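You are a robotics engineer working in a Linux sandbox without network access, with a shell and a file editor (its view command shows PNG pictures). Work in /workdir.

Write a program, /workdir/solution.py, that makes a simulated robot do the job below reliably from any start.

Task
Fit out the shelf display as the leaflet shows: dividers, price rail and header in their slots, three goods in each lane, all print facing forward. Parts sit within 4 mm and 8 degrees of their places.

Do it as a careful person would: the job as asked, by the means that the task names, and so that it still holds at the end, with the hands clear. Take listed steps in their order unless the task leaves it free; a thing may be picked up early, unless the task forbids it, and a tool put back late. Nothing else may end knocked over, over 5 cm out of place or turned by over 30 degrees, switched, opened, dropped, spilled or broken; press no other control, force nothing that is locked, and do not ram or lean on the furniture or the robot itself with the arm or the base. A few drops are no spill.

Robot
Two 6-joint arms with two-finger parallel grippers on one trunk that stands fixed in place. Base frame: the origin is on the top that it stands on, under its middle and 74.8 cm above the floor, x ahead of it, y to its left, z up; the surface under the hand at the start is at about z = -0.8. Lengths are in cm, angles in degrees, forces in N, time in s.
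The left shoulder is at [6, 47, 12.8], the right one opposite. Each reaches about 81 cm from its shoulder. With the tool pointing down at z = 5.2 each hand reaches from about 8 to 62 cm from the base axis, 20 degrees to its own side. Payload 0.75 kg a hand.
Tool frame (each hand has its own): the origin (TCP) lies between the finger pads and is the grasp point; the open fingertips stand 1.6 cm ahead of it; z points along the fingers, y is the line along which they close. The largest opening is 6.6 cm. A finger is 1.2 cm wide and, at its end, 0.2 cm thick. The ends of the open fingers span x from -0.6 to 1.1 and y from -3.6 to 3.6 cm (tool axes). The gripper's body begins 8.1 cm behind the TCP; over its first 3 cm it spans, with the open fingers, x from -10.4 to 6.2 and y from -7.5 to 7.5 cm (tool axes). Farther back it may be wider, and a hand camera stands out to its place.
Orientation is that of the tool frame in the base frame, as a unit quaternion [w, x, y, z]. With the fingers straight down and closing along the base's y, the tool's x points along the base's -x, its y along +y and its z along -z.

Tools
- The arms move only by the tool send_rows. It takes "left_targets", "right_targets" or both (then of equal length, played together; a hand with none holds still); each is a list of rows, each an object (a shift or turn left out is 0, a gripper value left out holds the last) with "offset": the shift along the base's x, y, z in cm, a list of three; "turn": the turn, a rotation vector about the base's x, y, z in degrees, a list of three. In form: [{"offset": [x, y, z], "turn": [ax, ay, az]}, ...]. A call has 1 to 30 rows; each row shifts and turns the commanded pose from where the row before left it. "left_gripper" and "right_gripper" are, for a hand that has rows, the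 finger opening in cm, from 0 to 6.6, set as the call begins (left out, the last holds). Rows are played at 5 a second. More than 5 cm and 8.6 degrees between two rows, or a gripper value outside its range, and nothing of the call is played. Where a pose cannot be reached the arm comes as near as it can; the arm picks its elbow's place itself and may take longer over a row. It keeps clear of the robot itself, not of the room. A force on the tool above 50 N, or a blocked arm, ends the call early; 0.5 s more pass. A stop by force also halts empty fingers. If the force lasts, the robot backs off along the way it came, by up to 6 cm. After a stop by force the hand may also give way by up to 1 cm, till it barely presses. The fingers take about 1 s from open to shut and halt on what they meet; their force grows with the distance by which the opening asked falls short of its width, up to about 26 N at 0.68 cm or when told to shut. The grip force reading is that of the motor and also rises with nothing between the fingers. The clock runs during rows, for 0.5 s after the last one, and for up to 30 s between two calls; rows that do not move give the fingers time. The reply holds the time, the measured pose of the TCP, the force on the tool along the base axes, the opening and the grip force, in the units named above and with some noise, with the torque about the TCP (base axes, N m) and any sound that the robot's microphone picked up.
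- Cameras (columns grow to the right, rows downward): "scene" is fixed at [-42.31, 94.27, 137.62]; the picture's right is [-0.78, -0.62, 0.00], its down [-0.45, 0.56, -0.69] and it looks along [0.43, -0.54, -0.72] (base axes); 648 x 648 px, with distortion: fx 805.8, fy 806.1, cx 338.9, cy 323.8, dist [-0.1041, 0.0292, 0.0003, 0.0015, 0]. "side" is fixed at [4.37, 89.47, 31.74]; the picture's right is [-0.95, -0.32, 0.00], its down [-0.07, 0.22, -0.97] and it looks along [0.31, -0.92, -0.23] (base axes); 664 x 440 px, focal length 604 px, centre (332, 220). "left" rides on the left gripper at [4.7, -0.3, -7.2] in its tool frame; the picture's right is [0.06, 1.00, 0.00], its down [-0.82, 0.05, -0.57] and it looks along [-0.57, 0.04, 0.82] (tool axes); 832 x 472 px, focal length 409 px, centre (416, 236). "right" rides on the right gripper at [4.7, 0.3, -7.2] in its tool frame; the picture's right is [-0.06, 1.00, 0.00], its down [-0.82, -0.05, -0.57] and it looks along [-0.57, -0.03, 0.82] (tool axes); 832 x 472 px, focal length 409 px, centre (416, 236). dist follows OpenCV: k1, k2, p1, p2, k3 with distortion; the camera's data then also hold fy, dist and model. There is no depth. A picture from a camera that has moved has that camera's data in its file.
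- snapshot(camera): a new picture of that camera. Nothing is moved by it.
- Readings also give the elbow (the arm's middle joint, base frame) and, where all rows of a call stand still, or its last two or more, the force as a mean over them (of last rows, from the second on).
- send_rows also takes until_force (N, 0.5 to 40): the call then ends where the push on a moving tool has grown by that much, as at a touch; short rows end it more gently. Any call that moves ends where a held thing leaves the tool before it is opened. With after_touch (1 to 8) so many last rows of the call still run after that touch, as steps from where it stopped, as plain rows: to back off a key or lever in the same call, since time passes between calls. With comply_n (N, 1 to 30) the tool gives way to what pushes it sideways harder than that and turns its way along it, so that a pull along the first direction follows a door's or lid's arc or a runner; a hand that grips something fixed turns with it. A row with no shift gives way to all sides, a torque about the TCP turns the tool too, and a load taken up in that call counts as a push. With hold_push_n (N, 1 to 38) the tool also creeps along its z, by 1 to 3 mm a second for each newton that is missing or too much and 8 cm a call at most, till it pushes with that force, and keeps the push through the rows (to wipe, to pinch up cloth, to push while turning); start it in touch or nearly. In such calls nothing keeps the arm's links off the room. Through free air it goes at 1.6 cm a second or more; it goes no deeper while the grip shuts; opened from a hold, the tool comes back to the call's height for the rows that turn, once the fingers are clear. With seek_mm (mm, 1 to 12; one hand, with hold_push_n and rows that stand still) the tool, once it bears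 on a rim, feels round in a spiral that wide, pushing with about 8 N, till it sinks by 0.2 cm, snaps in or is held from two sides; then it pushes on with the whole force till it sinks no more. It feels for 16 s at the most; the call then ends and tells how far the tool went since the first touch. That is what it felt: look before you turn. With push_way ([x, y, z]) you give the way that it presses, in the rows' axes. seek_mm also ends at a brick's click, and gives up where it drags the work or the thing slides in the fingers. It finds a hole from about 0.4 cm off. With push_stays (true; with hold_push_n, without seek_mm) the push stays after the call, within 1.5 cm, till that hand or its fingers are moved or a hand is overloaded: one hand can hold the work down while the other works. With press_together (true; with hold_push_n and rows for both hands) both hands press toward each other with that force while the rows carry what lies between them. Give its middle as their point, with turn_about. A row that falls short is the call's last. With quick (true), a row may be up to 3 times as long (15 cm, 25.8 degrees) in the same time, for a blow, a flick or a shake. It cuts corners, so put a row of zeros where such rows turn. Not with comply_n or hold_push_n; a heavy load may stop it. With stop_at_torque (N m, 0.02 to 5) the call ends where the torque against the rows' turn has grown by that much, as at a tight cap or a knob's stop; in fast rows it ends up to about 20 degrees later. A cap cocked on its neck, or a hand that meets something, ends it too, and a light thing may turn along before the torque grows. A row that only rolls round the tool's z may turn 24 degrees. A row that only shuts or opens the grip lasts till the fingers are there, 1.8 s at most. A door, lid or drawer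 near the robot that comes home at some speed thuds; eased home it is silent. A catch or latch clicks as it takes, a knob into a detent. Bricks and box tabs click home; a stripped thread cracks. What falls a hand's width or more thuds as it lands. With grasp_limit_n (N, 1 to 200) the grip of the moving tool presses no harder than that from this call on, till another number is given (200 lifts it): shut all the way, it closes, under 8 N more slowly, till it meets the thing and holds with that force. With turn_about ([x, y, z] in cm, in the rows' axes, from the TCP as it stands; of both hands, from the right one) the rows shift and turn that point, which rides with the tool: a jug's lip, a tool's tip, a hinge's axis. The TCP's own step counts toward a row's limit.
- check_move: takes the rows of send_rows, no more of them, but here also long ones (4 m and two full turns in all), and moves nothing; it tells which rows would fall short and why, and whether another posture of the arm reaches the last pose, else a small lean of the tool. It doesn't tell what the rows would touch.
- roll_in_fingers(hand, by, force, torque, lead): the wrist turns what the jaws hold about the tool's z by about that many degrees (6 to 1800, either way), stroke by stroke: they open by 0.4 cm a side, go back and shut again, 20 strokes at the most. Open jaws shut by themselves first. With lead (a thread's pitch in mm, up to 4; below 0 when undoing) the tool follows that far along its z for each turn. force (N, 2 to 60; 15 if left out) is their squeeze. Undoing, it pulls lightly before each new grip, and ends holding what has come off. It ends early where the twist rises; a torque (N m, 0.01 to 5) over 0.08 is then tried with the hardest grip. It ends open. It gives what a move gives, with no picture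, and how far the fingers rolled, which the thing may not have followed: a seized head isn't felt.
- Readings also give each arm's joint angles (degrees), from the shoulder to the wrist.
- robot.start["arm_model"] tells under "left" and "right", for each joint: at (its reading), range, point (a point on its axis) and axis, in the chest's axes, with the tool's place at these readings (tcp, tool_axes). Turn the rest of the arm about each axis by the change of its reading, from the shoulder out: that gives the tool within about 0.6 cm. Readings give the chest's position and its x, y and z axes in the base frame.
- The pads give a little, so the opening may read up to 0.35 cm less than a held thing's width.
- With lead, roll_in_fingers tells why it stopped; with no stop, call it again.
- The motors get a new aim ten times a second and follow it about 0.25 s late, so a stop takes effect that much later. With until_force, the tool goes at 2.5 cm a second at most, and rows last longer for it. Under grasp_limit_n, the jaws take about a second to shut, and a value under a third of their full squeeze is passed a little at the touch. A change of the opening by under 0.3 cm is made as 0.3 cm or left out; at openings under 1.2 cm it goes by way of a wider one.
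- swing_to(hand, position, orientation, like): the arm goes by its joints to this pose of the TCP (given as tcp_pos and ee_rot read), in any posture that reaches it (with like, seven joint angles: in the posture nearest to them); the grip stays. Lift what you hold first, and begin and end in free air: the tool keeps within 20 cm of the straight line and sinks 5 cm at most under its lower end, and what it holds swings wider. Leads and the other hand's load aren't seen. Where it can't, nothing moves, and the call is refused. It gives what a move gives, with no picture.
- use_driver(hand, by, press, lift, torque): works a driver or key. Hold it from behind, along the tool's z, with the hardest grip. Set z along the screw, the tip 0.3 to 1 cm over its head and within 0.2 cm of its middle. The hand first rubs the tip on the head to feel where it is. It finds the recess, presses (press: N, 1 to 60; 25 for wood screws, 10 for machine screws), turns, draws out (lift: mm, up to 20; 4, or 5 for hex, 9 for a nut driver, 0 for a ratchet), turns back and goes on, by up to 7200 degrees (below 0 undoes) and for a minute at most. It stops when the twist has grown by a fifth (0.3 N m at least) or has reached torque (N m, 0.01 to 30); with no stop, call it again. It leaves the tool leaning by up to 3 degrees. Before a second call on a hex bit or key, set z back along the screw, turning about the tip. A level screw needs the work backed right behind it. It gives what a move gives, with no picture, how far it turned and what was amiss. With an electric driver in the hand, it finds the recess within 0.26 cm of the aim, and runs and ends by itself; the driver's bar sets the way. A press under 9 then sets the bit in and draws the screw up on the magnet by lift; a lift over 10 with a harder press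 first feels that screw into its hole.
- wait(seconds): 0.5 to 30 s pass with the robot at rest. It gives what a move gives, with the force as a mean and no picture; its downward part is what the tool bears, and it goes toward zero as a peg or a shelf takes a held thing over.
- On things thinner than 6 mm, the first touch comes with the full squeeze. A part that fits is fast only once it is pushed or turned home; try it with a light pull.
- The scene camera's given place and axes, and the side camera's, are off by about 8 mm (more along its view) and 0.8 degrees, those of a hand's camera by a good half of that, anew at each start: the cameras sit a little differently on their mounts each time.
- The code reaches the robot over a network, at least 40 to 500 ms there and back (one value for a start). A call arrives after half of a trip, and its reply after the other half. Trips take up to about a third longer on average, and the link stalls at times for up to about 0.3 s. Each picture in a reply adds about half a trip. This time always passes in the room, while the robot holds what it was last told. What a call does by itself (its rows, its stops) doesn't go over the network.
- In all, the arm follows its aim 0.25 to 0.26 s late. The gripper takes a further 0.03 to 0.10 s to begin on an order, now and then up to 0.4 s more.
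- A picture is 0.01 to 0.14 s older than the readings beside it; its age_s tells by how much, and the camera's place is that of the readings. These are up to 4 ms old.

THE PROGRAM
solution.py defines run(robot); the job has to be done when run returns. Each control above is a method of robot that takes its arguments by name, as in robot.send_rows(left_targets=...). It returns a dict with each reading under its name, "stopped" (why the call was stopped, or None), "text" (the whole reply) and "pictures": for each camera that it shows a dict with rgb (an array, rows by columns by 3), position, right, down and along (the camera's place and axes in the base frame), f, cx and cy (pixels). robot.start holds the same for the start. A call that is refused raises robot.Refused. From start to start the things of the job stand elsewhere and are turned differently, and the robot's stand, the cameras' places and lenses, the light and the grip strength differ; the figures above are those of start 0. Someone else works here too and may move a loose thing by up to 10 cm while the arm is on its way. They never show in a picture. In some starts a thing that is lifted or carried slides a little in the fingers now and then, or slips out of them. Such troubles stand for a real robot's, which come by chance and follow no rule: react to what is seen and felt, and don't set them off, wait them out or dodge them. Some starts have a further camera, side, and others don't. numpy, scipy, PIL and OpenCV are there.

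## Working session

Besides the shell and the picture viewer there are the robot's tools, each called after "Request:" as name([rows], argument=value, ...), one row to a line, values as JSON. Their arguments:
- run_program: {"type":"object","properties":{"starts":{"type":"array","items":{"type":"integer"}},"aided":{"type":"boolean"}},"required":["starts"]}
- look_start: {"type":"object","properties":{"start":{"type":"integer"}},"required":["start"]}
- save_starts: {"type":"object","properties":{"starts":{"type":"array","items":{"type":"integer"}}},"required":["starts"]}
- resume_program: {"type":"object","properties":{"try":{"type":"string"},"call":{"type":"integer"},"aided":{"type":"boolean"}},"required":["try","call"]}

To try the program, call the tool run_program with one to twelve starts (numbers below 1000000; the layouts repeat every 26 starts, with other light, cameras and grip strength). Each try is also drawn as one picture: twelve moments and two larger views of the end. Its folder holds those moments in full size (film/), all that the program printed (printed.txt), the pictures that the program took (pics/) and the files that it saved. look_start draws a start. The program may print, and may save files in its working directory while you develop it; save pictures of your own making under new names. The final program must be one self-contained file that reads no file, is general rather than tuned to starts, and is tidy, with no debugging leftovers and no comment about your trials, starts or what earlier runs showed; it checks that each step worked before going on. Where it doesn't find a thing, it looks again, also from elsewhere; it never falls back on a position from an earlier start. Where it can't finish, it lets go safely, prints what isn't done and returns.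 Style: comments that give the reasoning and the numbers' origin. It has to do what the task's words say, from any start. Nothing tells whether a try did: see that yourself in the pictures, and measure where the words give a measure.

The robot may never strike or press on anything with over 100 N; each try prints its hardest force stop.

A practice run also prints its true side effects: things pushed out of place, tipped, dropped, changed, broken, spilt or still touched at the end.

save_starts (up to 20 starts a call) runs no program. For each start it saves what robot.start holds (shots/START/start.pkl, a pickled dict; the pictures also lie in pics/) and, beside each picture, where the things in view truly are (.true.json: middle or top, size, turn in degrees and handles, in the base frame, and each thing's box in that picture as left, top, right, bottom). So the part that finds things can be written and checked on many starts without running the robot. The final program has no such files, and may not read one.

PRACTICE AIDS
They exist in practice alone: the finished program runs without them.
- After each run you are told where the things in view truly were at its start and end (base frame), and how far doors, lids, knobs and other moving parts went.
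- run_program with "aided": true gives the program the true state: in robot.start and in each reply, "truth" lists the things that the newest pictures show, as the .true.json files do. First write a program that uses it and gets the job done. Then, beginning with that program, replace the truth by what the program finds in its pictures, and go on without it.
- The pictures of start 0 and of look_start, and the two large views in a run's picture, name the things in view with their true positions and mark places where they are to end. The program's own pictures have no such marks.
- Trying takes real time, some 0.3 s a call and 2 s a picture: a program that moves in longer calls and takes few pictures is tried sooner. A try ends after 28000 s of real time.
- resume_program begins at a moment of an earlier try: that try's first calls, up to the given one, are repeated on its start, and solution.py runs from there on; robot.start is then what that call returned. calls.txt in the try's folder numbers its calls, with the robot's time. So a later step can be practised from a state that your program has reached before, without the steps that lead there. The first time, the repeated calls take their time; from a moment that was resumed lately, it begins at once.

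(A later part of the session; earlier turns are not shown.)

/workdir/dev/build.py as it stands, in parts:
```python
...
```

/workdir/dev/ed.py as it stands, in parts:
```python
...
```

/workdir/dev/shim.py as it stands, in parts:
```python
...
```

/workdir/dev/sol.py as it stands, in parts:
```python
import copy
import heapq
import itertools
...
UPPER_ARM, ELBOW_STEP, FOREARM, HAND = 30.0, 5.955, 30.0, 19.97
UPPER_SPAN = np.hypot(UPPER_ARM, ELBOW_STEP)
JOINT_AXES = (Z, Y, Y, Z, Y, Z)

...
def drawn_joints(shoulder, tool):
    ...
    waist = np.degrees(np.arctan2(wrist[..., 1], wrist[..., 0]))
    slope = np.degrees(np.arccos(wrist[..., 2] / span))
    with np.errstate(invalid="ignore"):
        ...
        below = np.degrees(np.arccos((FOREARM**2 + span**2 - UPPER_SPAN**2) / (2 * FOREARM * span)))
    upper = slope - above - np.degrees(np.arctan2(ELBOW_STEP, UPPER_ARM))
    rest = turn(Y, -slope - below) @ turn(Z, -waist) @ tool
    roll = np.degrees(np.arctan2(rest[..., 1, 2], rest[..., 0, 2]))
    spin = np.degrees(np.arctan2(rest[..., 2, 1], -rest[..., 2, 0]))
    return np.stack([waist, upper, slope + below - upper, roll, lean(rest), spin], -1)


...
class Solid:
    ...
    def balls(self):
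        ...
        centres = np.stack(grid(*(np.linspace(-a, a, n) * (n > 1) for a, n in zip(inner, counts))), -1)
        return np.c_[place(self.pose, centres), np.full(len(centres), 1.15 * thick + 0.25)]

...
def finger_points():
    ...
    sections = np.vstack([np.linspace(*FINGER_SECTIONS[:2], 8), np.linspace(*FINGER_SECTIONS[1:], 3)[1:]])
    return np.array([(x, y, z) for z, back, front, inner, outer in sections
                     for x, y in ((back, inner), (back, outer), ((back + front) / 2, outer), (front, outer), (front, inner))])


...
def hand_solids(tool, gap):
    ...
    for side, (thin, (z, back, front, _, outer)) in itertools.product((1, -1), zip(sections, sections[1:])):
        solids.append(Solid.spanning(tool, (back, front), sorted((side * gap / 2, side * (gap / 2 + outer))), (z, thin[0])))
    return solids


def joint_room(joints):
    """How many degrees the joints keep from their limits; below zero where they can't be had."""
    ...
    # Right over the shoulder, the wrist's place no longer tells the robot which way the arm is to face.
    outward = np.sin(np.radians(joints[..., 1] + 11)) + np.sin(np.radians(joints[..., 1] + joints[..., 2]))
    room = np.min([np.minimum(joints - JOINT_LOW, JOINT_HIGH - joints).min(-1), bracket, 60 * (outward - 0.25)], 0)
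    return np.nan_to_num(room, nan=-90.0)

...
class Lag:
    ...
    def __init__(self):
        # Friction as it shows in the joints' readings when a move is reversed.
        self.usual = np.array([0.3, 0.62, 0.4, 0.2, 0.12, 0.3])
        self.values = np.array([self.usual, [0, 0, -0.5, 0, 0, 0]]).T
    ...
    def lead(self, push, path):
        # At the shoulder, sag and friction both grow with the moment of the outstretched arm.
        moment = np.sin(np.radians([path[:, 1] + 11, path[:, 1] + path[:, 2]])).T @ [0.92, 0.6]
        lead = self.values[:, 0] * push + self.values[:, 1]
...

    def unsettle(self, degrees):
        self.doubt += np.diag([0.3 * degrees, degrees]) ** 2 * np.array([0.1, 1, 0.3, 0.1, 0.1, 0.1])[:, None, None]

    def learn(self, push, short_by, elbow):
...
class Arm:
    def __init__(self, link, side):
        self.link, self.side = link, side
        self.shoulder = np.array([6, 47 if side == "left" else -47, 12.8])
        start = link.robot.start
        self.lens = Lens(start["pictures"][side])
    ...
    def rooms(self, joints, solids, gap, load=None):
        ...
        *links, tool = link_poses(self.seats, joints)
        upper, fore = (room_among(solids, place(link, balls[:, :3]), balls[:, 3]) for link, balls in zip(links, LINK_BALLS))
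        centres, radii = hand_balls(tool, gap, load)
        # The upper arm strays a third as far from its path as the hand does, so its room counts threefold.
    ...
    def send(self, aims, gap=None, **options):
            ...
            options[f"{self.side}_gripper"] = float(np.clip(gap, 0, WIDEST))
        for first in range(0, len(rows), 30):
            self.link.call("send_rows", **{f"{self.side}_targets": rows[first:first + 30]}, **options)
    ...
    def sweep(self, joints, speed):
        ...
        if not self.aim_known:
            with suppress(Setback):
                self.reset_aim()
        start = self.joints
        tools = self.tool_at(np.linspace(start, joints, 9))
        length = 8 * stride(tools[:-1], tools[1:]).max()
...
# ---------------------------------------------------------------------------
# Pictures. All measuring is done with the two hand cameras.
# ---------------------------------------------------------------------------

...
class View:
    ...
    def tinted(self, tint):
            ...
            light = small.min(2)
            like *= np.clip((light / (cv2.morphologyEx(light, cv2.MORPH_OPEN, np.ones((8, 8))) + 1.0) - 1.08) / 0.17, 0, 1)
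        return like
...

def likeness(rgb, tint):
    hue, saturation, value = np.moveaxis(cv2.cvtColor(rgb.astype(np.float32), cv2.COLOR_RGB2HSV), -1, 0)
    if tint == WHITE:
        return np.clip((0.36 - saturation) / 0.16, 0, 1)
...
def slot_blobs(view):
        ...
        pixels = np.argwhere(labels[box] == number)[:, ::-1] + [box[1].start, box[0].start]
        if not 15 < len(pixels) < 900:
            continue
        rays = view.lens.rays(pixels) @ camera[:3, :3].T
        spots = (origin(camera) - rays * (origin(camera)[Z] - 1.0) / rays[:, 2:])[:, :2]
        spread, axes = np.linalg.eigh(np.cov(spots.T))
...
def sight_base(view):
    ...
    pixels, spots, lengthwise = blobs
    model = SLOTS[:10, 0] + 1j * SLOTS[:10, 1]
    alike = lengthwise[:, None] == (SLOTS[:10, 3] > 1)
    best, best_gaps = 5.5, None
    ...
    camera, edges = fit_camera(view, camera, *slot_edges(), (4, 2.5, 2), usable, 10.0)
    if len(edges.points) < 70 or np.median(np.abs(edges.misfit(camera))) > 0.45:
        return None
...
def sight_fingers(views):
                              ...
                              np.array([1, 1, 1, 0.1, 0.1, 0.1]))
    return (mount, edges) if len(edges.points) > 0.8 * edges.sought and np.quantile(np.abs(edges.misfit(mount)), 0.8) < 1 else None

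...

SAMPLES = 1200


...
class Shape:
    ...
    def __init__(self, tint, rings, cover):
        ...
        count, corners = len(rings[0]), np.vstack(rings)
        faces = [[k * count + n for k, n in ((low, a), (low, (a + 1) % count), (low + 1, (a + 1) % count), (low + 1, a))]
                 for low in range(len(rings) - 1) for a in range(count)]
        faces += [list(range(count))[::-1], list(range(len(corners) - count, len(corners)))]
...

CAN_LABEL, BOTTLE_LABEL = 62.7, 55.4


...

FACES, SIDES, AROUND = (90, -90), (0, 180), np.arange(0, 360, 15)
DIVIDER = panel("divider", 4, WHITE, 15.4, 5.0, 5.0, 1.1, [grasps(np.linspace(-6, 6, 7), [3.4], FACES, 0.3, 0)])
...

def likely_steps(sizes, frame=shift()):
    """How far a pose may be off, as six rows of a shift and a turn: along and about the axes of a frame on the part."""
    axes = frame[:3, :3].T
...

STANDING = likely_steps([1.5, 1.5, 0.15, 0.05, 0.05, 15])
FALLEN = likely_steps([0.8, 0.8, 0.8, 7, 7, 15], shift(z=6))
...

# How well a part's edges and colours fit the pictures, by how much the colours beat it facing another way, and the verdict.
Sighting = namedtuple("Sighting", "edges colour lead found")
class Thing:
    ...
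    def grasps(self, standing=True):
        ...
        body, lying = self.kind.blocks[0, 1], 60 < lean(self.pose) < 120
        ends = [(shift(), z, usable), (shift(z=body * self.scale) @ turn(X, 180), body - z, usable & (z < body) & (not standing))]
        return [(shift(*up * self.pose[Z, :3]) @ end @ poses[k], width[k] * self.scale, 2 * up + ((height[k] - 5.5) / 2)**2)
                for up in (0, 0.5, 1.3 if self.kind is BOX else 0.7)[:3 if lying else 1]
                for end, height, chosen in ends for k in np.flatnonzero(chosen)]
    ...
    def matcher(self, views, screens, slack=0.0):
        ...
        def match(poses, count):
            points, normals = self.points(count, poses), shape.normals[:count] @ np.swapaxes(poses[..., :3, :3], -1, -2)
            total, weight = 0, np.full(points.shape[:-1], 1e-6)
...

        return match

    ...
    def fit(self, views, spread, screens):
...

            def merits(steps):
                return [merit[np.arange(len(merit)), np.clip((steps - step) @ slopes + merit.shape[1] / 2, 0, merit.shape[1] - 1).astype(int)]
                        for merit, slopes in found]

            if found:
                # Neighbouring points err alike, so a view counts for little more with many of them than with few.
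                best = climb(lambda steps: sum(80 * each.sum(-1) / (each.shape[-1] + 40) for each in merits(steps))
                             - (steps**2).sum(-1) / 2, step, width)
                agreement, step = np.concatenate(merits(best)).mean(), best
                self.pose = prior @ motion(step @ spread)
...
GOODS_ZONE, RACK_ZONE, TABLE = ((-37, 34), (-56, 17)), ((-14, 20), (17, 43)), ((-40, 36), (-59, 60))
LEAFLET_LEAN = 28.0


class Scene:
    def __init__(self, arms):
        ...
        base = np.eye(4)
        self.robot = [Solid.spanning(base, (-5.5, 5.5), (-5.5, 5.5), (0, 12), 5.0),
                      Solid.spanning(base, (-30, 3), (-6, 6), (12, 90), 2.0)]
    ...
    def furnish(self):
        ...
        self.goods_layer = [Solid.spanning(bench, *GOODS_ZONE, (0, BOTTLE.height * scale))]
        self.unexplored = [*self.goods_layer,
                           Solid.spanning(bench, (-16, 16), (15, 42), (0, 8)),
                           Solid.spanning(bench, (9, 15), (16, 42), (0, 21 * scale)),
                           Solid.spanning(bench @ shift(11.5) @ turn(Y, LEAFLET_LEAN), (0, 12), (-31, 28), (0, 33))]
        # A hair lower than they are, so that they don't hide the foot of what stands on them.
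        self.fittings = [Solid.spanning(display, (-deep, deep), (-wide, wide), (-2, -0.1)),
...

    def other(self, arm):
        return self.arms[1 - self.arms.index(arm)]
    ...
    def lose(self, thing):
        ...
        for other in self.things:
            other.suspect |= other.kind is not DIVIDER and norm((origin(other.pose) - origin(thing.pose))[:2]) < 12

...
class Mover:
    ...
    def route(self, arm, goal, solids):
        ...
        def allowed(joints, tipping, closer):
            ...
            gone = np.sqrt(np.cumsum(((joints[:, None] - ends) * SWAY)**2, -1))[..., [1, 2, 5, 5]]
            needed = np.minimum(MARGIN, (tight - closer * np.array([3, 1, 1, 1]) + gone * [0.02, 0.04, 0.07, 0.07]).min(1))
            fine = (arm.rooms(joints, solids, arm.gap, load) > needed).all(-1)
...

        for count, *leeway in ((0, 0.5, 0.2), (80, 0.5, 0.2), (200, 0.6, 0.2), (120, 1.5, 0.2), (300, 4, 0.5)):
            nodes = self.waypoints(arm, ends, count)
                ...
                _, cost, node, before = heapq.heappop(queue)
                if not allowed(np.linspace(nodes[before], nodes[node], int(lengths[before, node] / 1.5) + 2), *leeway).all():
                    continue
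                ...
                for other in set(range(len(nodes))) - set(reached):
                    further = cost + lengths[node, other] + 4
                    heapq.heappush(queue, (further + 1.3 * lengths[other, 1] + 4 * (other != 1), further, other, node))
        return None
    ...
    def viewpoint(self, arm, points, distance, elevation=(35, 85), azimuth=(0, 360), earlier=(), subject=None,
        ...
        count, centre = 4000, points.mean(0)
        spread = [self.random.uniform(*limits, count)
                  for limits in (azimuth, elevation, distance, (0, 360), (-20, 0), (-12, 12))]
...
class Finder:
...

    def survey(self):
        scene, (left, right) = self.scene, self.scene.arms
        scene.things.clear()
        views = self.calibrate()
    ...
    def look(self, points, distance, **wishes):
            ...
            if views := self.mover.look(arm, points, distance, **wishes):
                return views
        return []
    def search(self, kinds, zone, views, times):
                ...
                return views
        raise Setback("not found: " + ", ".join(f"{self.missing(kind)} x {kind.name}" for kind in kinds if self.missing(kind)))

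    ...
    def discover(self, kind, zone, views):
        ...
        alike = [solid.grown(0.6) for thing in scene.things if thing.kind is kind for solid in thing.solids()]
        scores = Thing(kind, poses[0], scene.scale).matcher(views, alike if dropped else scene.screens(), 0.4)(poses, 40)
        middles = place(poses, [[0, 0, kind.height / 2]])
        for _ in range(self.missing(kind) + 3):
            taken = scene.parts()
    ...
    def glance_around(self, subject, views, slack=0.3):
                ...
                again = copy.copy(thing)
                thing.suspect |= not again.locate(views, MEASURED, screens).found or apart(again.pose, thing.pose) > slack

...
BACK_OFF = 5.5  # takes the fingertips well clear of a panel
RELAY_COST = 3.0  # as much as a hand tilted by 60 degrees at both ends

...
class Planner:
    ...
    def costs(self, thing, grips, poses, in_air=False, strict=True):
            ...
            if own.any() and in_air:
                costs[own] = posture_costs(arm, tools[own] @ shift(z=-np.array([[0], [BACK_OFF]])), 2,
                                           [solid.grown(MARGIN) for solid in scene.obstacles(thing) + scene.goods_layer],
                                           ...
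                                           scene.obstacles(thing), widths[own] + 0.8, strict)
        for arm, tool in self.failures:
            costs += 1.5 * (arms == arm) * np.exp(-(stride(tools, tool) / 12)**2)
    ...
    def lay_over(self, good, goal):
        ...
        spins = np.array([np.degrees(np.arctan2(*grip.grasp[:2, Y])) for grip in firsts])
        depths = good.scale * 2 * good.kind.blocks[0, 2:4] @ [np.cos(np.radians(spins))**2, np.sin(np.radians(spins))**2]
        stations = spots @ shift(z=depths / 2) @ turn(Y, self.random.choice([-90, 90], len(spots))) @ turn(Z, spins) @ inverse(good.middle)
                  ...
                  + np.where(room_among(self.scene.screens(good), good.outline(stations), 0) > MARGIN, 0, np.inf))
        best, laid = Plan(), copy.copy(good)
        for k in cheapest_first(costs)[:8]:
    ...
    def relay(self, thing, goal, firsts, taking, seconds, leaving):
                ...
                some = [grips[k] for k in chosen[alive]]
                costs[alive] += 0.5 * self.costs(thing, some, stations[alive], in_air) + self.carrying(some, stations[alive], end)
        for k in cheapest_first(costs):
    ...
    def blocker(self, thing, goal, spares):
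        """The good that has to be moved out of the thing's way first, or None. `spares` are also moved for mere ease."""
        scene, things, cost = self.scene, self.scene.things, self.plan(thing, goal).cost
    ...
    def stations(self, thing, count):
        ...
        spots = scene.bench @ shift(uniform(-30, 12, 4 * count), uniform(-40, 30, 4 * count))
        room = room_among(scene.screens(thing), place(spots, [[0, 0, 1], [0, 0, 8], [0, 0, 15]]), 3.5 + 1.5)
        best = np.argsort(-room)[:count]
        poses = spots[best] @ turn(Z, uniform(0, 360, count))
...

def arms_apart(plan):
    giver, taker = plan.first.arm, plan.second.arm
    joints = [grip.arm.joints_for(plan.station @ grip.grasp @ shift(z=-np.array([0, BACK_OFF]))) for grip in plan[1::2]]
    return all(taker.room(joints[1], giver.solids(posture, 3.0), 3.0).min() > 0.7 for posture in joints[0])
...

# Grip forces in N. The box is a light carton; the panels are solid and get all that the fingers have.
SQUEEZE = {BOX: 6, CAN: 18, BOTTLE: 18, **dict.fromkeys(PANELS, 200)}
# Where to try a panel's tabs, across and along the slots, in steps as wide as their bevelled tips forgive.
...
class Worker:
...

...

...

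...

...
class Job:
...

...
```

```bash
cd /workdir/dev; cat > e13.py <<'EOF'
from ed import *
sub('a','import copy\n','''"""Fit out the shelf display: four dividers, the price rail, nine goods and the header, in the leaflet's order.

The slots leave half a millimetre of play, while the arms' readings are off by millimetres and
degrees. So the program first calibrates both arms against the slots of the display's base, and
then finds every part by fitting its shape to the hand cameras' pictures.

From there on it works in rounds of looking and acting. A round measures the part that the next
step needs and takes it one stage on: it is picked up, changes grips, or is put in its place while
the other hand watches how it sits in the fingers. A step counts as done only when its part has
been measured in place after the hand has left it. Whatever goes amiss raises a Setback, and the
next round sets out from what is then seen and felt.

The file runs from the general to the particular: geometry, the arms, pictures, calibration,
the parts, the room, routes, finding, grips, handling, and last the job itself.
"""

import copy
''')
sub('a','''UPPER_SPAN = np.hypot(UPPER_ARM, ELBOW_STEP)
''','''UPPER_SPAN, UPPER_SLANT = np.hypot(UPPER_ARM, ELBOW_STEP), np.degrees(np.arctan2(ELBOW_STEP, UPPER_ARM))
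''')
sub('a','''    slope = np.degrees(np.arccos(wrist''','''    pitch = np.degrees(np.arccos(wrist''')
sub('a','upper = slope - above - np.degrees(np.arctan2(ELBOW_STEP, UPPER_ARM))','upper = pitch - above - UPPER_SLANT')
sub('a','turn(Y, -slope - below)','turn(Y, -pitch - below)')
sub('a','slope + below - upper','pitch + below - upper')

sub('b','''        return np.c_[place(self.pose, centres), np.full''','''        # They are somewhat thicker than the block, so as to cover most of its edges too.
        return np.c_[place(self.pose, centres), np.full''')

sub('c','''    return np.array([(x, y, z) for z, back, front, inner, outer in sections
                     for x, y in ((back, inner), (back, outer), ((back + front) / 2, outer), (front, outer), (front, inner))])''',
'''    return np.array([(x, y, z) for z, back, front, inner, outer in sections for x, y in
                     ((back, inner), (back, outer), ((back + front) / 2, outer), (front, outer), (front, inner))])''')
sub('c','''        solids.append(Solid.spanning(tool, (back, front), sorted((side * gap / 2, side * (gap / 2 + outer))), (z, thin[0])))''',
'''        across = sorted((side * gap / 2, side * (gap / 2 + outer)))
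        solids.append(Solid.spanning(tool, (back, front), across, (z, thin[0])))''')
sub('c','''def joint_room(joints):''','''def outreach(joints):
    """How far upper arm and forearm reach out sideways, as shares of their lengths."""
    return np.sin(np.radians(np.stack([joints[..., 1] + UPPER_SLANT, joints[..., 1] + joints[..., 2]], -1)))


def joint_room(joints):''')
between('c','    outward = np.sin(','    return np.nan_to_num(room','''    outward = 60 * (outreach(joints).sum(-1) - 0.25)
    room = np.min([np.minimum(joints - JOINT_LOW, JOINT_HIGH - joints).min(-1), bracket, outward], 0)
''')
sub('c','moment = np.sin(np.radians([path[:, 1] + 11, path[:, 1] + path[:, 2]])).T @ [0.92, 0.6]','moment = outreach(path) @ [0.92, 0.6]')
sub('c','''        # Friction as it shows in the joints' readings when a move is reversed.
''','''        # In degrees: friction as it shows in the readings when a move is reversed, the elbow's sag, and their scatter.
''')
sub('c','''    def unsettle(self, degrees):
''','''    def unsettle(self, degrees):
        """Allow for a change of posture or load, which tells most on the shoulder and then on the elbow."""
''')
sub('c','''else -47, 12.8])
''','''else -47, 12.8])  # from the robot's description
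''')
sub('c','''        upper, fore = (room_among(solids, place(link, balls[:, :3]), balls[:, 3]) for link, balls in zip(links, LINK_BALLS))''',
'''        upper, fore = (room_among(solids, place(link, balls[:, :3]), balls[:, 3])
                       for link, balls in zip(links, LINK_BALLS))''')
sub('c','for first in range(0, len(rows), 30):','for first in range(0, len(rows), 30):  # as many as a call takes')

sub('d','''            like *= np.clip((light / (cv2.morphologyEx(light, cv2.MORPH_OPEN, np.ones((8, 8))) + 1.0) - 1.08) / 0.17, 0, 1)''',
'''            around = cv2.morphologyEx(light, cv2.MORPH_OPEN, np.ones((8, 8))) + 1.0
            like *= np.clip((light / around - 1.08) / 0.17, 0, 1)''')
sub('d','''def likeness(rgb, tint):
''','''def likeness(rgb, tint):
    """How much colours have the tint, from 0 to 1. The limits are soft, and near black the hue is only grain."""
''')
sub('d','''# Pictures. All measuring is done with the two hand cameras.
''','''# Pictures. All measuring is done with the two hand cameras: at the display, a
# pixel of the fixed scene camera spans 2 mm.
''')

sub('e','''        if not 15 < len(pixels) < 900:
            continue
''','''        if not 15 < len(pixels) < 900:
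            continue
        # A slot is 2.1 by 0.4 cm. The base's top is taken to be at z = 1, which the wide limits make up for.
''')
sub('e','''    model = SLOTS[:10, 0] + 1j * SLOTS[:10, 1]
''','''    # Any two marks, taken as two of the ten slots in the base's top, tell where the other slots have to be.
    model = SLOTS[:10, 0] + 1j * SLOTS[:10, 1]
''')
sub('e','''    return (mount, edges) if len(edges.points) > 0.8 * edges.sought and np.quantile(np.abs(edges.misfit(mount)), 0.8) < 1 else None''',
'''    if len(edges.points) <= 0.8 * edges.sought or np.quantile(np.abs(edges.misfit(mount)), 0.8) > 1:
        return None
    return mount, edges''')
sub('e','''    if len(edges.points) < 70 or''','''    # A slot has 16 edge points, and a right fit leaves them under half a pixel off.
    if len(edges.points) < 70 or''')

sub('f','''        faces = [[k * count + n for k, n in ((low, a), (low, (a + 1) % count), (low + 1, (a + 1) % count), (low + 1, a))]
''','''        faces = [[k * count + n % count for k, n in ((low, a), (low, a + 1), (low + 1, a + 1), (low + 1, a))]
''')
between('f','FACES, SIDES, AROUND =','def likely_steps','''# Spins of the hand: the pads on a part's front and back, on its sides, or any way round it.
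FACES, SIDES, AROUND = (90, -90), (0, 180), np.arange(0, 360, 15)
# Panels are pinched just under their top edge. Goods are best taken above their middle, so that they hang upright.
DIVIDER = panel("divider", 4, WHITE, 15.4, 5.0, 5.0, 1.1, [grasps(np.linspace(-6, 6, 7), [3.4], FACES, 0.3, 0)])
RAIL = panel("price rail", 1, YELLOW, 20.4, 2.8, LANE, 1.1, [grasps(np.linspace(-8.8, 8.8, 9), [1.7], FACES, 0.3, 0)])
HEADER = panel("header", 1, RED, 20.4, 17.0, LANE, 3.0, [grasps(np.linspace(-8, 8, 9), [15.2], FACES, 0.3, 0)],
               header_cover)
BOX_CORNERS = ((2.3, -2.6), (2.3, 2.6), (-2.3, 2.6), (-2.3, -2.6))
BOX = Kind("box", 3, Shape(BLUE, [[(x, y, z) for x, y in BOX_CORNERS] for z in (0, 10)], box_cover),
           [(0, 10, 2.3, 2.6, 0)],
           [grasps([0], [7.3], SIDES, 5.2, 0), grasps([0], [7.3], FACES, 4.6, 0),
            grasps([0], [5, 8.5], SIDES, 5.2, 0.7), grasps([0], [5, 8.5], FACES, 4.6, 0.7)])
CAN_PROFILE = ((2.4, 0.03), (2.38, 0.27), (2.34, 4.3), (2.34, 10.1), (2.4, 11.7), (2.4, 11.97))
CAN = Kind("can", 3, Shape(ORANGE, [oval(radius, radius, z, CAN_LABEL) for radius, z in CAN_PROFILE], can_cover),
           [(0, 12, 2.4, 2.4, 2.4)], [grasps([0], [9.7], AROUND, 4.8, 0), grasps([0], [6, 10.6], AROUND, 4.8, 0.7)])
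CAN.shape.pierce(origin(turn(Z, np.arange(30, 360, 60)) @ shift(0.9, 0, 11.97)), 0.15)  # they show how it is turned
BOTTLE = Kind("bottle", 3, Shape(GREEN, [oval(2.23, 2.43, z, BOTTLE_LABEL, 3) for z in (0.2, 3.2, 7.65, 8.7)]
                                 + [oval(1.33, 1.33, z, BOTTLE_LABEL) for z in (11.45, 13.35)], bottle_cover),
              [(0, 9.2, 2.25, 2.45, 1.5), (9.2, 10.8, 1.9, 2.0, 1.6), (10.8, 14.2, 1.33, 1.33, 1.33)],
              [grasps([0], [7.4], SIDES, 4.9, 0), grasps([0], [7.4], FACES, 4.5, 0),
               grasps([0], [12.5], AROUND, 2.65, 3),  # by the cap, where there is no room beside it
               grasps([0], [5], SIDES, 4.9, 0.7), grasps([0], [5], FACES, 4.5, 0.7)])
PANELS, GOODS = (DIVIDER, RAIL, HEADER), (BOX, CAN, BOTTLE)


''')
sub('f','''    """How far a pose may be off, as six rows of a shift and a turn: along and about the axes of a frame on the part."""''',
'''    """How far a pose may be off, as six rows of a shift and a turn, in the axes of a frame on the part."""''')
sub('f','''STANDING = likely''','''# What a part rests on leaves it few ways to be off, and that steadies each fit.
STANDING = likely''')
sub('f','CAN_LABEL, BOTTLE_LABEL = 62.7, 55.4\n','CAN_LABEL, BOTTLE_LABEL = 62.7, 55.4  # degrees to either side of the front\n')
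sub('f','SAMPLES = 1200\n','SAMPLES = 1200  # points on a skin, so some 4 mm apart on a good\n')
between('f','        ends = [(shift(), z, usable)','                for up in','''        foot_up = shift(z=body * self.scale) @ turn(X, 180)
        ends = [(shift(), z, usable), (foot_up, body - z, usable & (z < body) & (not standing))]
        return [(shift(*up * self.pose[Z, :3]) @ end @ poses[k], width[k] * self.scale,
                 2 * up + ((height[k] - 5.5) / 2)**2)
''')
between('f','            points, normals = self.points(count, poses), shape','        return match','''            points = self.points(count, poses)
            normals = shape.normals[:count] @ np.swapaxes(poses[..., :3, :3], -1, -2)
            total, weight = 0, np.full(points.shape[:-1], 1e-6)
            for view, like, clear in evidence:
                pixels = np.clip(view.project(points) + 0.5, 0, view.lens.size - 1).astype(int)
                column, row = np.moveaxis(pixels // 2, -1, 0)
                # Seen at a glancing angle, a face mirrors the room and loses its colour.
                facing = (unit(origin(view.pose) - points) * normals).sum(-1)
                shown = clear[row, column] * np.maximum(facing - 0.15, 0)**2
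                total, weight = total + shown * like[row, column], weight + shown
            known, odds = np.minimum(8 * weight, 1), plain[:count] + (tinted - plain)[:count] * total / weight
            return (known * odds).sum(-1) / (known.sum(-1) + 0.1 * count)

''')
between('f','            def merits(steps):','            if found:','''            def merits(steps):
                for merit, slopes in found:
                    count, length = merit.shape
                    columns = np.clip((steps - step) @ slopes + length / 2, 0, length - 1)
                    yield merit[np.arange(count), columns.astype(int)]

''')
sub('f','np.concatenate(merits(best))','np.concatenate(list(merits(best)))')
sub('f',"# How well a part's edges and colours fit the pictures, by how much the colours beat it facing another way, and the verdict.",
"# How well a part's edges and colours fit the pictures, how much worse its colours would fit\n# if it faced another way, and the verdict.")

sub('g','''        self.robot = [Solid''','''        # The trunk and the arms' feet. Like the room's sizes, theirs were measured in pictures and rounded outward.
        self.robot = [Solid''')
sub('g','''            other.suspect |= other.kind is not DIVIDER and norm((origin(other.pose) - origin(thing.pose))[:2]) < 12''',
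'''            near = norm((origin(other.pose) - origin(thing.pose))[:2]) < 12  # about a good's length
            other.suspect |= near and other.kind is not DIVIDER''')
sub('g','''        self.unexplored = [*self.goods_layer,
''','''        # Until they are found, the arms keep out of wherever the goods, the racks, the header and the leaflet may be.
        self.unexplored = [*self.goods_layer,
''')
between('g','        # A hair lower than','    def other','''        # The base and its back bar: a hair lower than they are, so as not to hide the foot of what stands on them.
        bar = np.multiply([(7.8, 9.4), (-9, 9), (0, BACK_BAR_HEIGHT - 0.1)], scale)
        self.fittings = [Solid.spanning(display, (-deep, deep), (-wide, wide), (-2, -0.1)),
                         Solid.spanning(display, *bar)]

''')
sub('g','LEAFLET_LEAN = 28.0\n','LEAFLET_LEAN = 28.0  # that of its stand\n')

between('h','            needed = np.minimum(MARGIN','            fine =','''            granted = tight - closer * np.array([3, 1, 1, 1]) + gone * [0.02, 0.04, 0.07, 0.07]
            needed = np.minimum(MARGIN, granted.min(1))
''')
sub('h','''        for count, *leeway in''','''        # First the straight way, then more waypoints and more leeway.
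        for count, *leeway in''')
sub('h','''                if not allowed(np.linspace(nodes[before], nodes[node], int(lengths[before, node] / 1.5) + 2), *leeway).all():''',
'''                leg = np.linspace(nodes[before], nodes[node], int(lengths[before, node] / 1.5) + 2)
                if not allowed(leg, *leeway).all():''')
sub('h','further = cost + lengths[node, other] + 4\n','further = cost + lengths[node, other] + 4  # a halt counts as 4 cm of way\n')
sub('h','''        spread = [self.random''','''        # The last three ranges roll the camera and aim it a little aside, so that the points may clear the fingers.
        spread = [self.random''')

sub('i','''        raise Setback("not found: " + ", ".join(f"{self.missing(kind)} x {kind.name}" for kind in kinds if self.missing(kind)))''',
'''        raise Setback(f"a {next(filter(self.missing, kinds)).name} is not found")''')
sub('i','''        scores = Thing(kind, poses[0], scene.scale).matcher(views, alike if dropped else scene.screens(), 0.4)(poses, 40)
        middles = place(poses, [[0, 0, kind.height / 2]])
''','''        match = Thing(kind, poses[0], scene.scale).matcher(views, alike if dropped else scene.screens(), 0.4)
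        scores, middles = match(poses, 40), place(poses, [[0, 0, kind.height / 2]])
''')
sub('i','''                thing.suspect |= not again.locate(views, MEASURED, screens).found or apart(again.pose, thing.pose) > slack''',
'''                found = again.locate(views, MEASURED, screens).found
                thing.suspect |= not found or apart(again.pose, thing.pose) > slack''')
sub('i','''    def survey(self):
''','''    def survey(self):
        """Calibrate, and find all parts and the leaflet, which the arms must not brush."""
''')

between('j','RELAY_COST =','Grip = ','''# Costs only rank the choices: a hand tilted by 50 degrees costs 1, and so do 3 mm of room or a metre's way.
RELAY_COST = 3.0  # as much as a hand tilted by 60 degrees at both ends

''')
between('j','                costs[own] = posture_costs(arm, tools[own] @ shift','        for arm, tool in self.failures','''                solids = [solid.grown(MARGIN) for solid in scene.obstacles(thing) + scene.goods_layer]
                way = tools[own] @ shift(z=-np.array([[0], [BACK_OFF]]))
                costs[own] = posture_costs(arm, way, 2, solids, widths[own] + 4)
            elif own.any():
                way, required = shift(z=RISES[:, None]) @ tools[own], 2 if thing.kind is HEADER else 3
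                costs[own] = posture_costs(arm, way, required, scene.obstacles(thing), widths[own] + 0.8, strict)
''')
between('j','        depths = good.scale','        best, laid','''        depths = good.kind.blocks[0, 2:4] @ [np.cos(np.radians(spins))**2, np.sin(np.radians(spins))**2]
        stations = (spots @ shift(z=depths * good.scale) @ turn(Y, self.random.choice([-90, 90], len(spots)))
                    @ turn(Z, spins) @ inverse(good.middle))
        costs += (RELAY_COST + taking[chosen] + self.costs(good, firsts, stations)
                  + self.carrying(firsts, good.pose, stations))
        costs[room_among(self.scene.screens(good), good.outline(stations), 0) < MARGIN] = np.inf
''')
sub('j','''                costs[alive] += 0.5 * self.costs(thing, some, stations[alive], in_air) + self.carrying(some, stations[alive], end)''',
'''                costs[alive] += (0.5 * self.costs(thing, some, stations[alive], in_air)
                                 + self.carrying(some, stations[alive], end))''')
sub('j','''        """The good that has to be moved out of the thing's way first, or None. `spares` are also moved for mere ease."""''',
'''        """The good that has to get out of the thing's way first, or None. `spares` are also moved for mere ease."""''')
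sub('j','''def arms_apart(plan):
''','''def arms_apart(plan):
    """Whether the arms keep clear of each other while a panel changes hands."""
''')
sub('j','''        room = room_among(scene.screens(thing), place(spots, [[0, 0, 1], [0, 0, 8], [0, 0, 15]]), 3.5 + 1.5)
''','''        # A good's corners reach 3.5 cm from its axis, and the fingers 1.5 cm more.
        room = room_among(scene.screens(thing), place(spots, [[0, 0, 1], [0, 0, 8], [0, 0, 15]]), 5)
''')

between('k','# Grip forces in N.','SQUEEZE =','''# Grip forces in N. The box is a light carton, so it gets less than the 7 N that dent soft things. Can and bottle
# are firm and heavier, and would swivel in so light a grip. The panels are solid and get all that the fingers have.
''')
between('k','            if views := self.mover.look(other','                return views','''            if views := self.mover.look(other, points, (17, 36), elevation=(15, 60), subject=thing, keep_off=keep_off,
                                        azimuth=(front - spread, front + spread)):
''')
sub('k',"        # A swivel has to fit clearly better than none. The hand's own camera looks along the load and can't tell it alone.",
"        # A swivel has to fit clearly better than none. The hand's own camera, which looks along\n        # the load, can't tell one alone.")
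sub('k','"""Carry the load to `entry`, above its goal, and measure how it sits in the hand. Gives the arms that see it."""','"""Carry the load to `entry`, above its goal, and measure its hold. Gives the arms that see it."""')
sub('k','''        views = self.watch(arm, np.vstack([thing.outline(thing.pose), thing.outline(goal)]), [tool, self.overhead(arm, tool)])
        views.append(self.mover.snap(arm))
''','''        points = np.vstack([thing.outline(thing.pose), thing.outline(goal)])
        views = self.watch(arm, points, [tool, self.overhead(arm, tool)]) + [self.mover.snap(arm)]
''')
sub('k','''    def take(self, thing, grip):
''','''    def take(self, thing, grip):
        """Come down over the thing, look at it once more from 3.5 cm above its top, and grip it."""
''')
sub('k','''    def release(self, arm, pose):
''','''    def release(self, arm, pose):
        """Open only a little, as the goods in a lane stand about 5 mm apart."""
''')
sub('k','''    def land(self, arm, goal):
''','''    def land(self, arm, goal):
        """Aim while the good still hangs free, then go a little past the touch, so that it is not dropped."""
''')
sub('k','''    def insert(self, arm, goal):''','''    def let_down(self, arm):
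        """The last resort for a load that has no place to go: lower it onto what lies below, and let go there."""
        tools, solids = shift(z=-np.arange(0, 45, 0.25)) @ arm.tool, self.scene.around(arm)
        joints = np.nan_to_num(arm.joints_for(tools))
        rooms = np.minimum(arm.room(joints, solids, arm.gap), room_among(solids, arm.load.outline(tools @ arm.hold), 0))
        arm.glide(tools[np.argmin((rooms > 0.2) & (joint_room(joints) > 0))], 0.6, free=False)
        self.release(arm, arm.load.pose)
        self.rise(arm)

    def insert(self, arm, goal):''')

sub('l','''        self.reviewed = False
        try:
            if arm is None and thing.kind in GOODS and plan.second is None and stride(thing.pose, goal) < 6 and apart(thing.pose, goal) < 1.5:''',
'''        nearly = plan.second is None and stride(thing.pose, goal) < 6 and apart(thing.pose, goal) < 1.5
        self.reviewed = False
        try:
            if arm is None and thing.kind in GOODS and nearly:''')
sub('l','''# The can goes in last in each row''','''# The leaflet has the bottles on the left, the cans in the middle and the boxes on the right.
# The can goes in last in each row''')
sub('l','''            with suppress(Setback):
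                self.persist(self.mover.park, arm)''','''            with suppress(Setback):
                if arm.load is not None:
                    self.worker.let_down(arm)
                self.persist(self.mover.park, arm)''')
EOF
PYTHONPATH=. python3 e13.py && python3 build.py m_all.py && awk 'length>120 {print FILENAME":"FNR": "$0}' src/*.py; python3 -c "
import sol"; cat m_drop.py; cat devtools.py
```

```text
2339 lines
src/f_things.py:119:     half = [(tab_place - 1, 0), (tab_place - 1, 0.1 - tab_length), (tab_place + 1, 0.1 - tab_length), (tab_place + 1, 0),
import re as _re
exec(open('/workdir/dev/m_all.py').read().replace('def main(','def main0('))
def main(robot):
    rng=np.random.default_rng(int(_re.findall(r'start(\d+)',os.getcwd())[0])+int(robot.start['t'])); send=Arm.send; st={'n':0}
    def send2(arm,aims,gap=None,**o):
        if arm.load is not None and arm.load.kind in GOODS and len(aims)>8 and gap is None and not arm.load.fallen and st['n']<3 and robot.start['t']<1:
            d=origin(aims[-1])-origin(aims[0])
            if rng.uniform()<(norm(d[:2])+(.6 if d[2]<0 else .15)*abs(d[2]))/75:
                k=rng.integers(2,len(aims)-4); st['n']+=1
                send(arm,aims[:k]); send(arm,aims[k:k+2],6.6); print('DROP',robot.n,show(arm.load),show(inverse(JOB[0].scene.bench)@arm.load.pose))
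                send(arm,[arm.aim],0); raise Setback('dev drop')
        send(arm,aims,gap,**o)
    Arm.send=send2
    JOB=[]; init=Job.__init__
    def init2(j,r): init(j,r); JOB.append(j)
    Job.__init__=init2
    main0(robot)
import sys,pickle,time,os
import numpy as np, cv2
cv2.setNumThreads(1)
np.set_printoptions(suppress=True,precision=2,linewidth=200)
class Pic(np.ndarray):
    pass
PATHS={}   # id-free lookup: picture fingerprint -> file
def finger(a): return (a.shape,a[::37,::41].tobytes()[:600])
class Saver(pickle.Pickler):
    def persistent_id(s,o):
        if isinstance(o,Recorder): return ('robot',)
        if type(o).__name__=='Kind': return ('kind',o.name)
        if isinstance(o,np.ndarray) and o.ndim==3 and o.dtype==np.uint8 and finger(o) in PATHS: return ('pic',PATHS[finger(o)])
class Loader(pickle.Unpickler):
    robot=None
    def persistent_load(s,p):
        if p[0]=='robot': return s.robot
        if p[0]=='kind':
            import sol; return [k for k in sol.PANELS+sol.GOODS if k.name==p[1]][0]
        if not hasattr(s,'c'): s.c={}
        if p[1] not in s.c:
            a=np.ascontiguousarray(cv2.imread(p[1])[...,::-1]); PATHS[finger(a)]=p[1]; s.c[p[1]]=a
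        return s.c[p[1]]
def save(o,name):
    with open(name,'wb') as f: Saver(f).dump(o)
def restore(name,robot=None):
    l=Loader(open(name,'rb')); l.robot=robot; return l.load()
class Recorder:
    def __init__(s,robot):
        s.r=robot; s.start=robot.start; s.Refused=robot.Refused; s.n=0; s.log=[]; s.truth=robot.start.get('truth')
        s.stdout=sys.stdout; sys.stdout=open('out.txt','w',buffering=1); s.t0=time.time(); s.t=0
        s.note(robot.start); Recorder.me=s
    def note(s,r):
        os.makedirs('own',exist_ok=True)
        for k,p in r.get('pictures',{}).items():
            f=PATHS[finger(p['rgb'])]=os.path.abspath(f'own/{s.n:03d}_{k}.png'); cv2.imwrite(f,p['rgb'][...,::-1])
    def __getattr__(s,name):
        f=getattr(s.r,name)
        def g(**a):
            s.n+=1
            r=f(**a); s.note(r)
            if 'truth' in r: s.truth=r['truth']
            s.t=r.get('t',s.t)
            s.log.append((s.n,name,a,{k:v for k,v in r.items() if k!='pictures'}))
            return r
        return g
    def close(s):
        pickle.dump(s.log,open('log.pkl','wb'))
        print('calls',s.n,'t',s.t,'real',round(time.time()-s.t0),'cpu',round(time.process_time()))
        sys.stdout.flush(); sys.stdout=s.stdout
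NAMES={'shelf divider':'divider','price rail':'price rail','header board':'header','dish soap bottle':'bottle','scouring powder can':'can','soap pad box':'box'}
def show(o):
    import sol
    if isinstance(o,sol.Arm): return o.side
    if isinstance(o,sol.Kind): return o.name
    if isinstance(o,sol.Thing): return f'{o.kind.name}{show(o.pose)}'
    if isinstance(o,sol.View): return os.path.basename(PATHS.get(finger(o.rgb),'view'))[:-4]
    if isinstance(o,sol.Solid): return f'solid{show(o.pose)}{o.half}'
    if isinstance(o,np.ndarray):
        if o.shape==(4,4): return '<%.2f %.2f %.2f h%.1f l%.1f>'%(*sol.origin(o),sol.heading(o),sol.lean(o))
        return str(o.round(2)) if o.size<=6 else f'#{o.shape}'
    if isinstance(o,(list,tuple)): return '['+','.join(show(x) for x in o)+']' if len(o)<7 else f'[{len(o)}]'
    if isinstance(o,(float,np.floating)): return '%.3f'%o
    return str(o)[:40]
DEPTH=[0]
def trace(sol,skip=('Mover.waypoints','Mover.route','Mover.viewpoint','Mover.go','Mover.make_room','Finder.missing','Finder.idle_arms','Finder.look','Finder.locate','Planner.costs','Planner.stations','Planner.carrying','Planner.relay','Job.goal','Worker.overhead','Job.loads','Job.spares','Job.in_place','Job.persist','Job.next_step','Job.fit_out')):
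    def wrap(name,f):
        if hasattr(f,'traced'): return f
        def g(*a,**k):
            R=Recorder.me; t=time.process_time(); n=R.n; d=DEPTH[0]; DEPTH[0]+=1
            head=' '.join(show(x) for x in a if not type(x).__name__ in('Mover','Finder','Planner','Worker','Job','Calibration'))
            try: r=f(*a,**k); out=show(r)+(' '+show(a[0].pose) if name[:5]=='Thing' else ''); return r
            except BaseException as e: out='!! '+repr(e); raise
            finally:
                DEPTH[0]-=1
                if not(name=='Thing.fit' and sys._getframe(1).f_code.co_name=='locate') and not(name in('Finder.catch_up','Finder.glance_around','Planner.blocker') and n==R.n and out=='None') and not(name=='Mover.snap' and d and sys._getframe(1).f_code.co_name=='look') and not(name=='Mover.park' and n==R.n): print(f'{n:4d}-{R.n:<4d}'+' '*d,name.split('.')[-1],head,'->',out,'(%.1fs)'%(time.process_time()-t) if time.process_time()-t>.5 else '')
        g.traced=True; return g
    for c in ('Mover','Finder','Planner','Worker','Job'):
        C=getattr(sol,c,None)
        for k,f in list(vars(C).items()) if C else []:
            if callable(f) and not k.startswith('_') and f'{c}.{k}' not in skip and not isinstance(f,staticmethod): setattr(C,k,wrap(f'{c}.{k}',f))
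    sol.Thing.fit=wrap('Thing.fit',sol.Thing.fit); sol.Thing.locate=wrap('Thing.locate',sol.Thing.locate); sol.Calibration.solve=wrap('Calibration.solve',sol.Calibration.solve); sol.sight_leaflet=wrap('sight_leaflet',sol.sight_leaflet)
def compare(scene,robot):
    import sol
    T={}
    for n,name,a,r in robot.log:
        for t in r.get('truth') or []: T[(t['name'],tuple(np.round(t['centre'])))]=t
    for u in scene.things:
        C=[t for t in T.values() if NAMES.get(t['name'])==u.kind.name]
        if C:
            t=min(C,key=lambda t:np.linalg.norm(np.subtract(t['centre'][:2],sol.origin(u.pose)[:2])))
            print('CMP',u.kind.name,sol.origin(u.pose)[:2]-t['centre'][:2],round(sol.wrap(sol.heading(u.pose)-t['yaw']-90,180 if u.kind.name=='divider' else 360),1))
    for t in T.values():
        if t['name']=='leaflet':
            w,d,h=t['size']; P=sol.shift(*t['centre'][:2],t['foot_top_z'][0])@sol.turn(2,t['yaw']+90); L=scene.fittings[-1]
            print('CMP leaflet',(sol.place(L.pose,np.array([[-1,-1,-1],[-1,1,-1]])*L.half)-sol.place(P,[[-d/2,-w/2,0],[-d/2,w/2,0]])).ravel())
```

```bash
cd /workdir/dev; cat > e14.py <<'EOF'
from ed import *
sub('c','elbow - 11)','elbow - UPPER_SLANT)')
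between('f','    half = [(tab_place - 1','    rim = half','''    inner, outer, tip = tab_place - 1, tab_place + 1, 0.1 - tab_length
    half = [(inner, 0), (inner, tip), (outer, tip), (outer, 0), (length / 2, 0), (length / 2, height)]
''')
EOF
PYTHONPATH=. python3 e14.py && python3 build.py m_all.py; cd ..; rm -rf runs/025_* runs/031_* runs/028_* runs/*/pics; du -sh runs
```

```text
2339 lines
3.5G	runs
```

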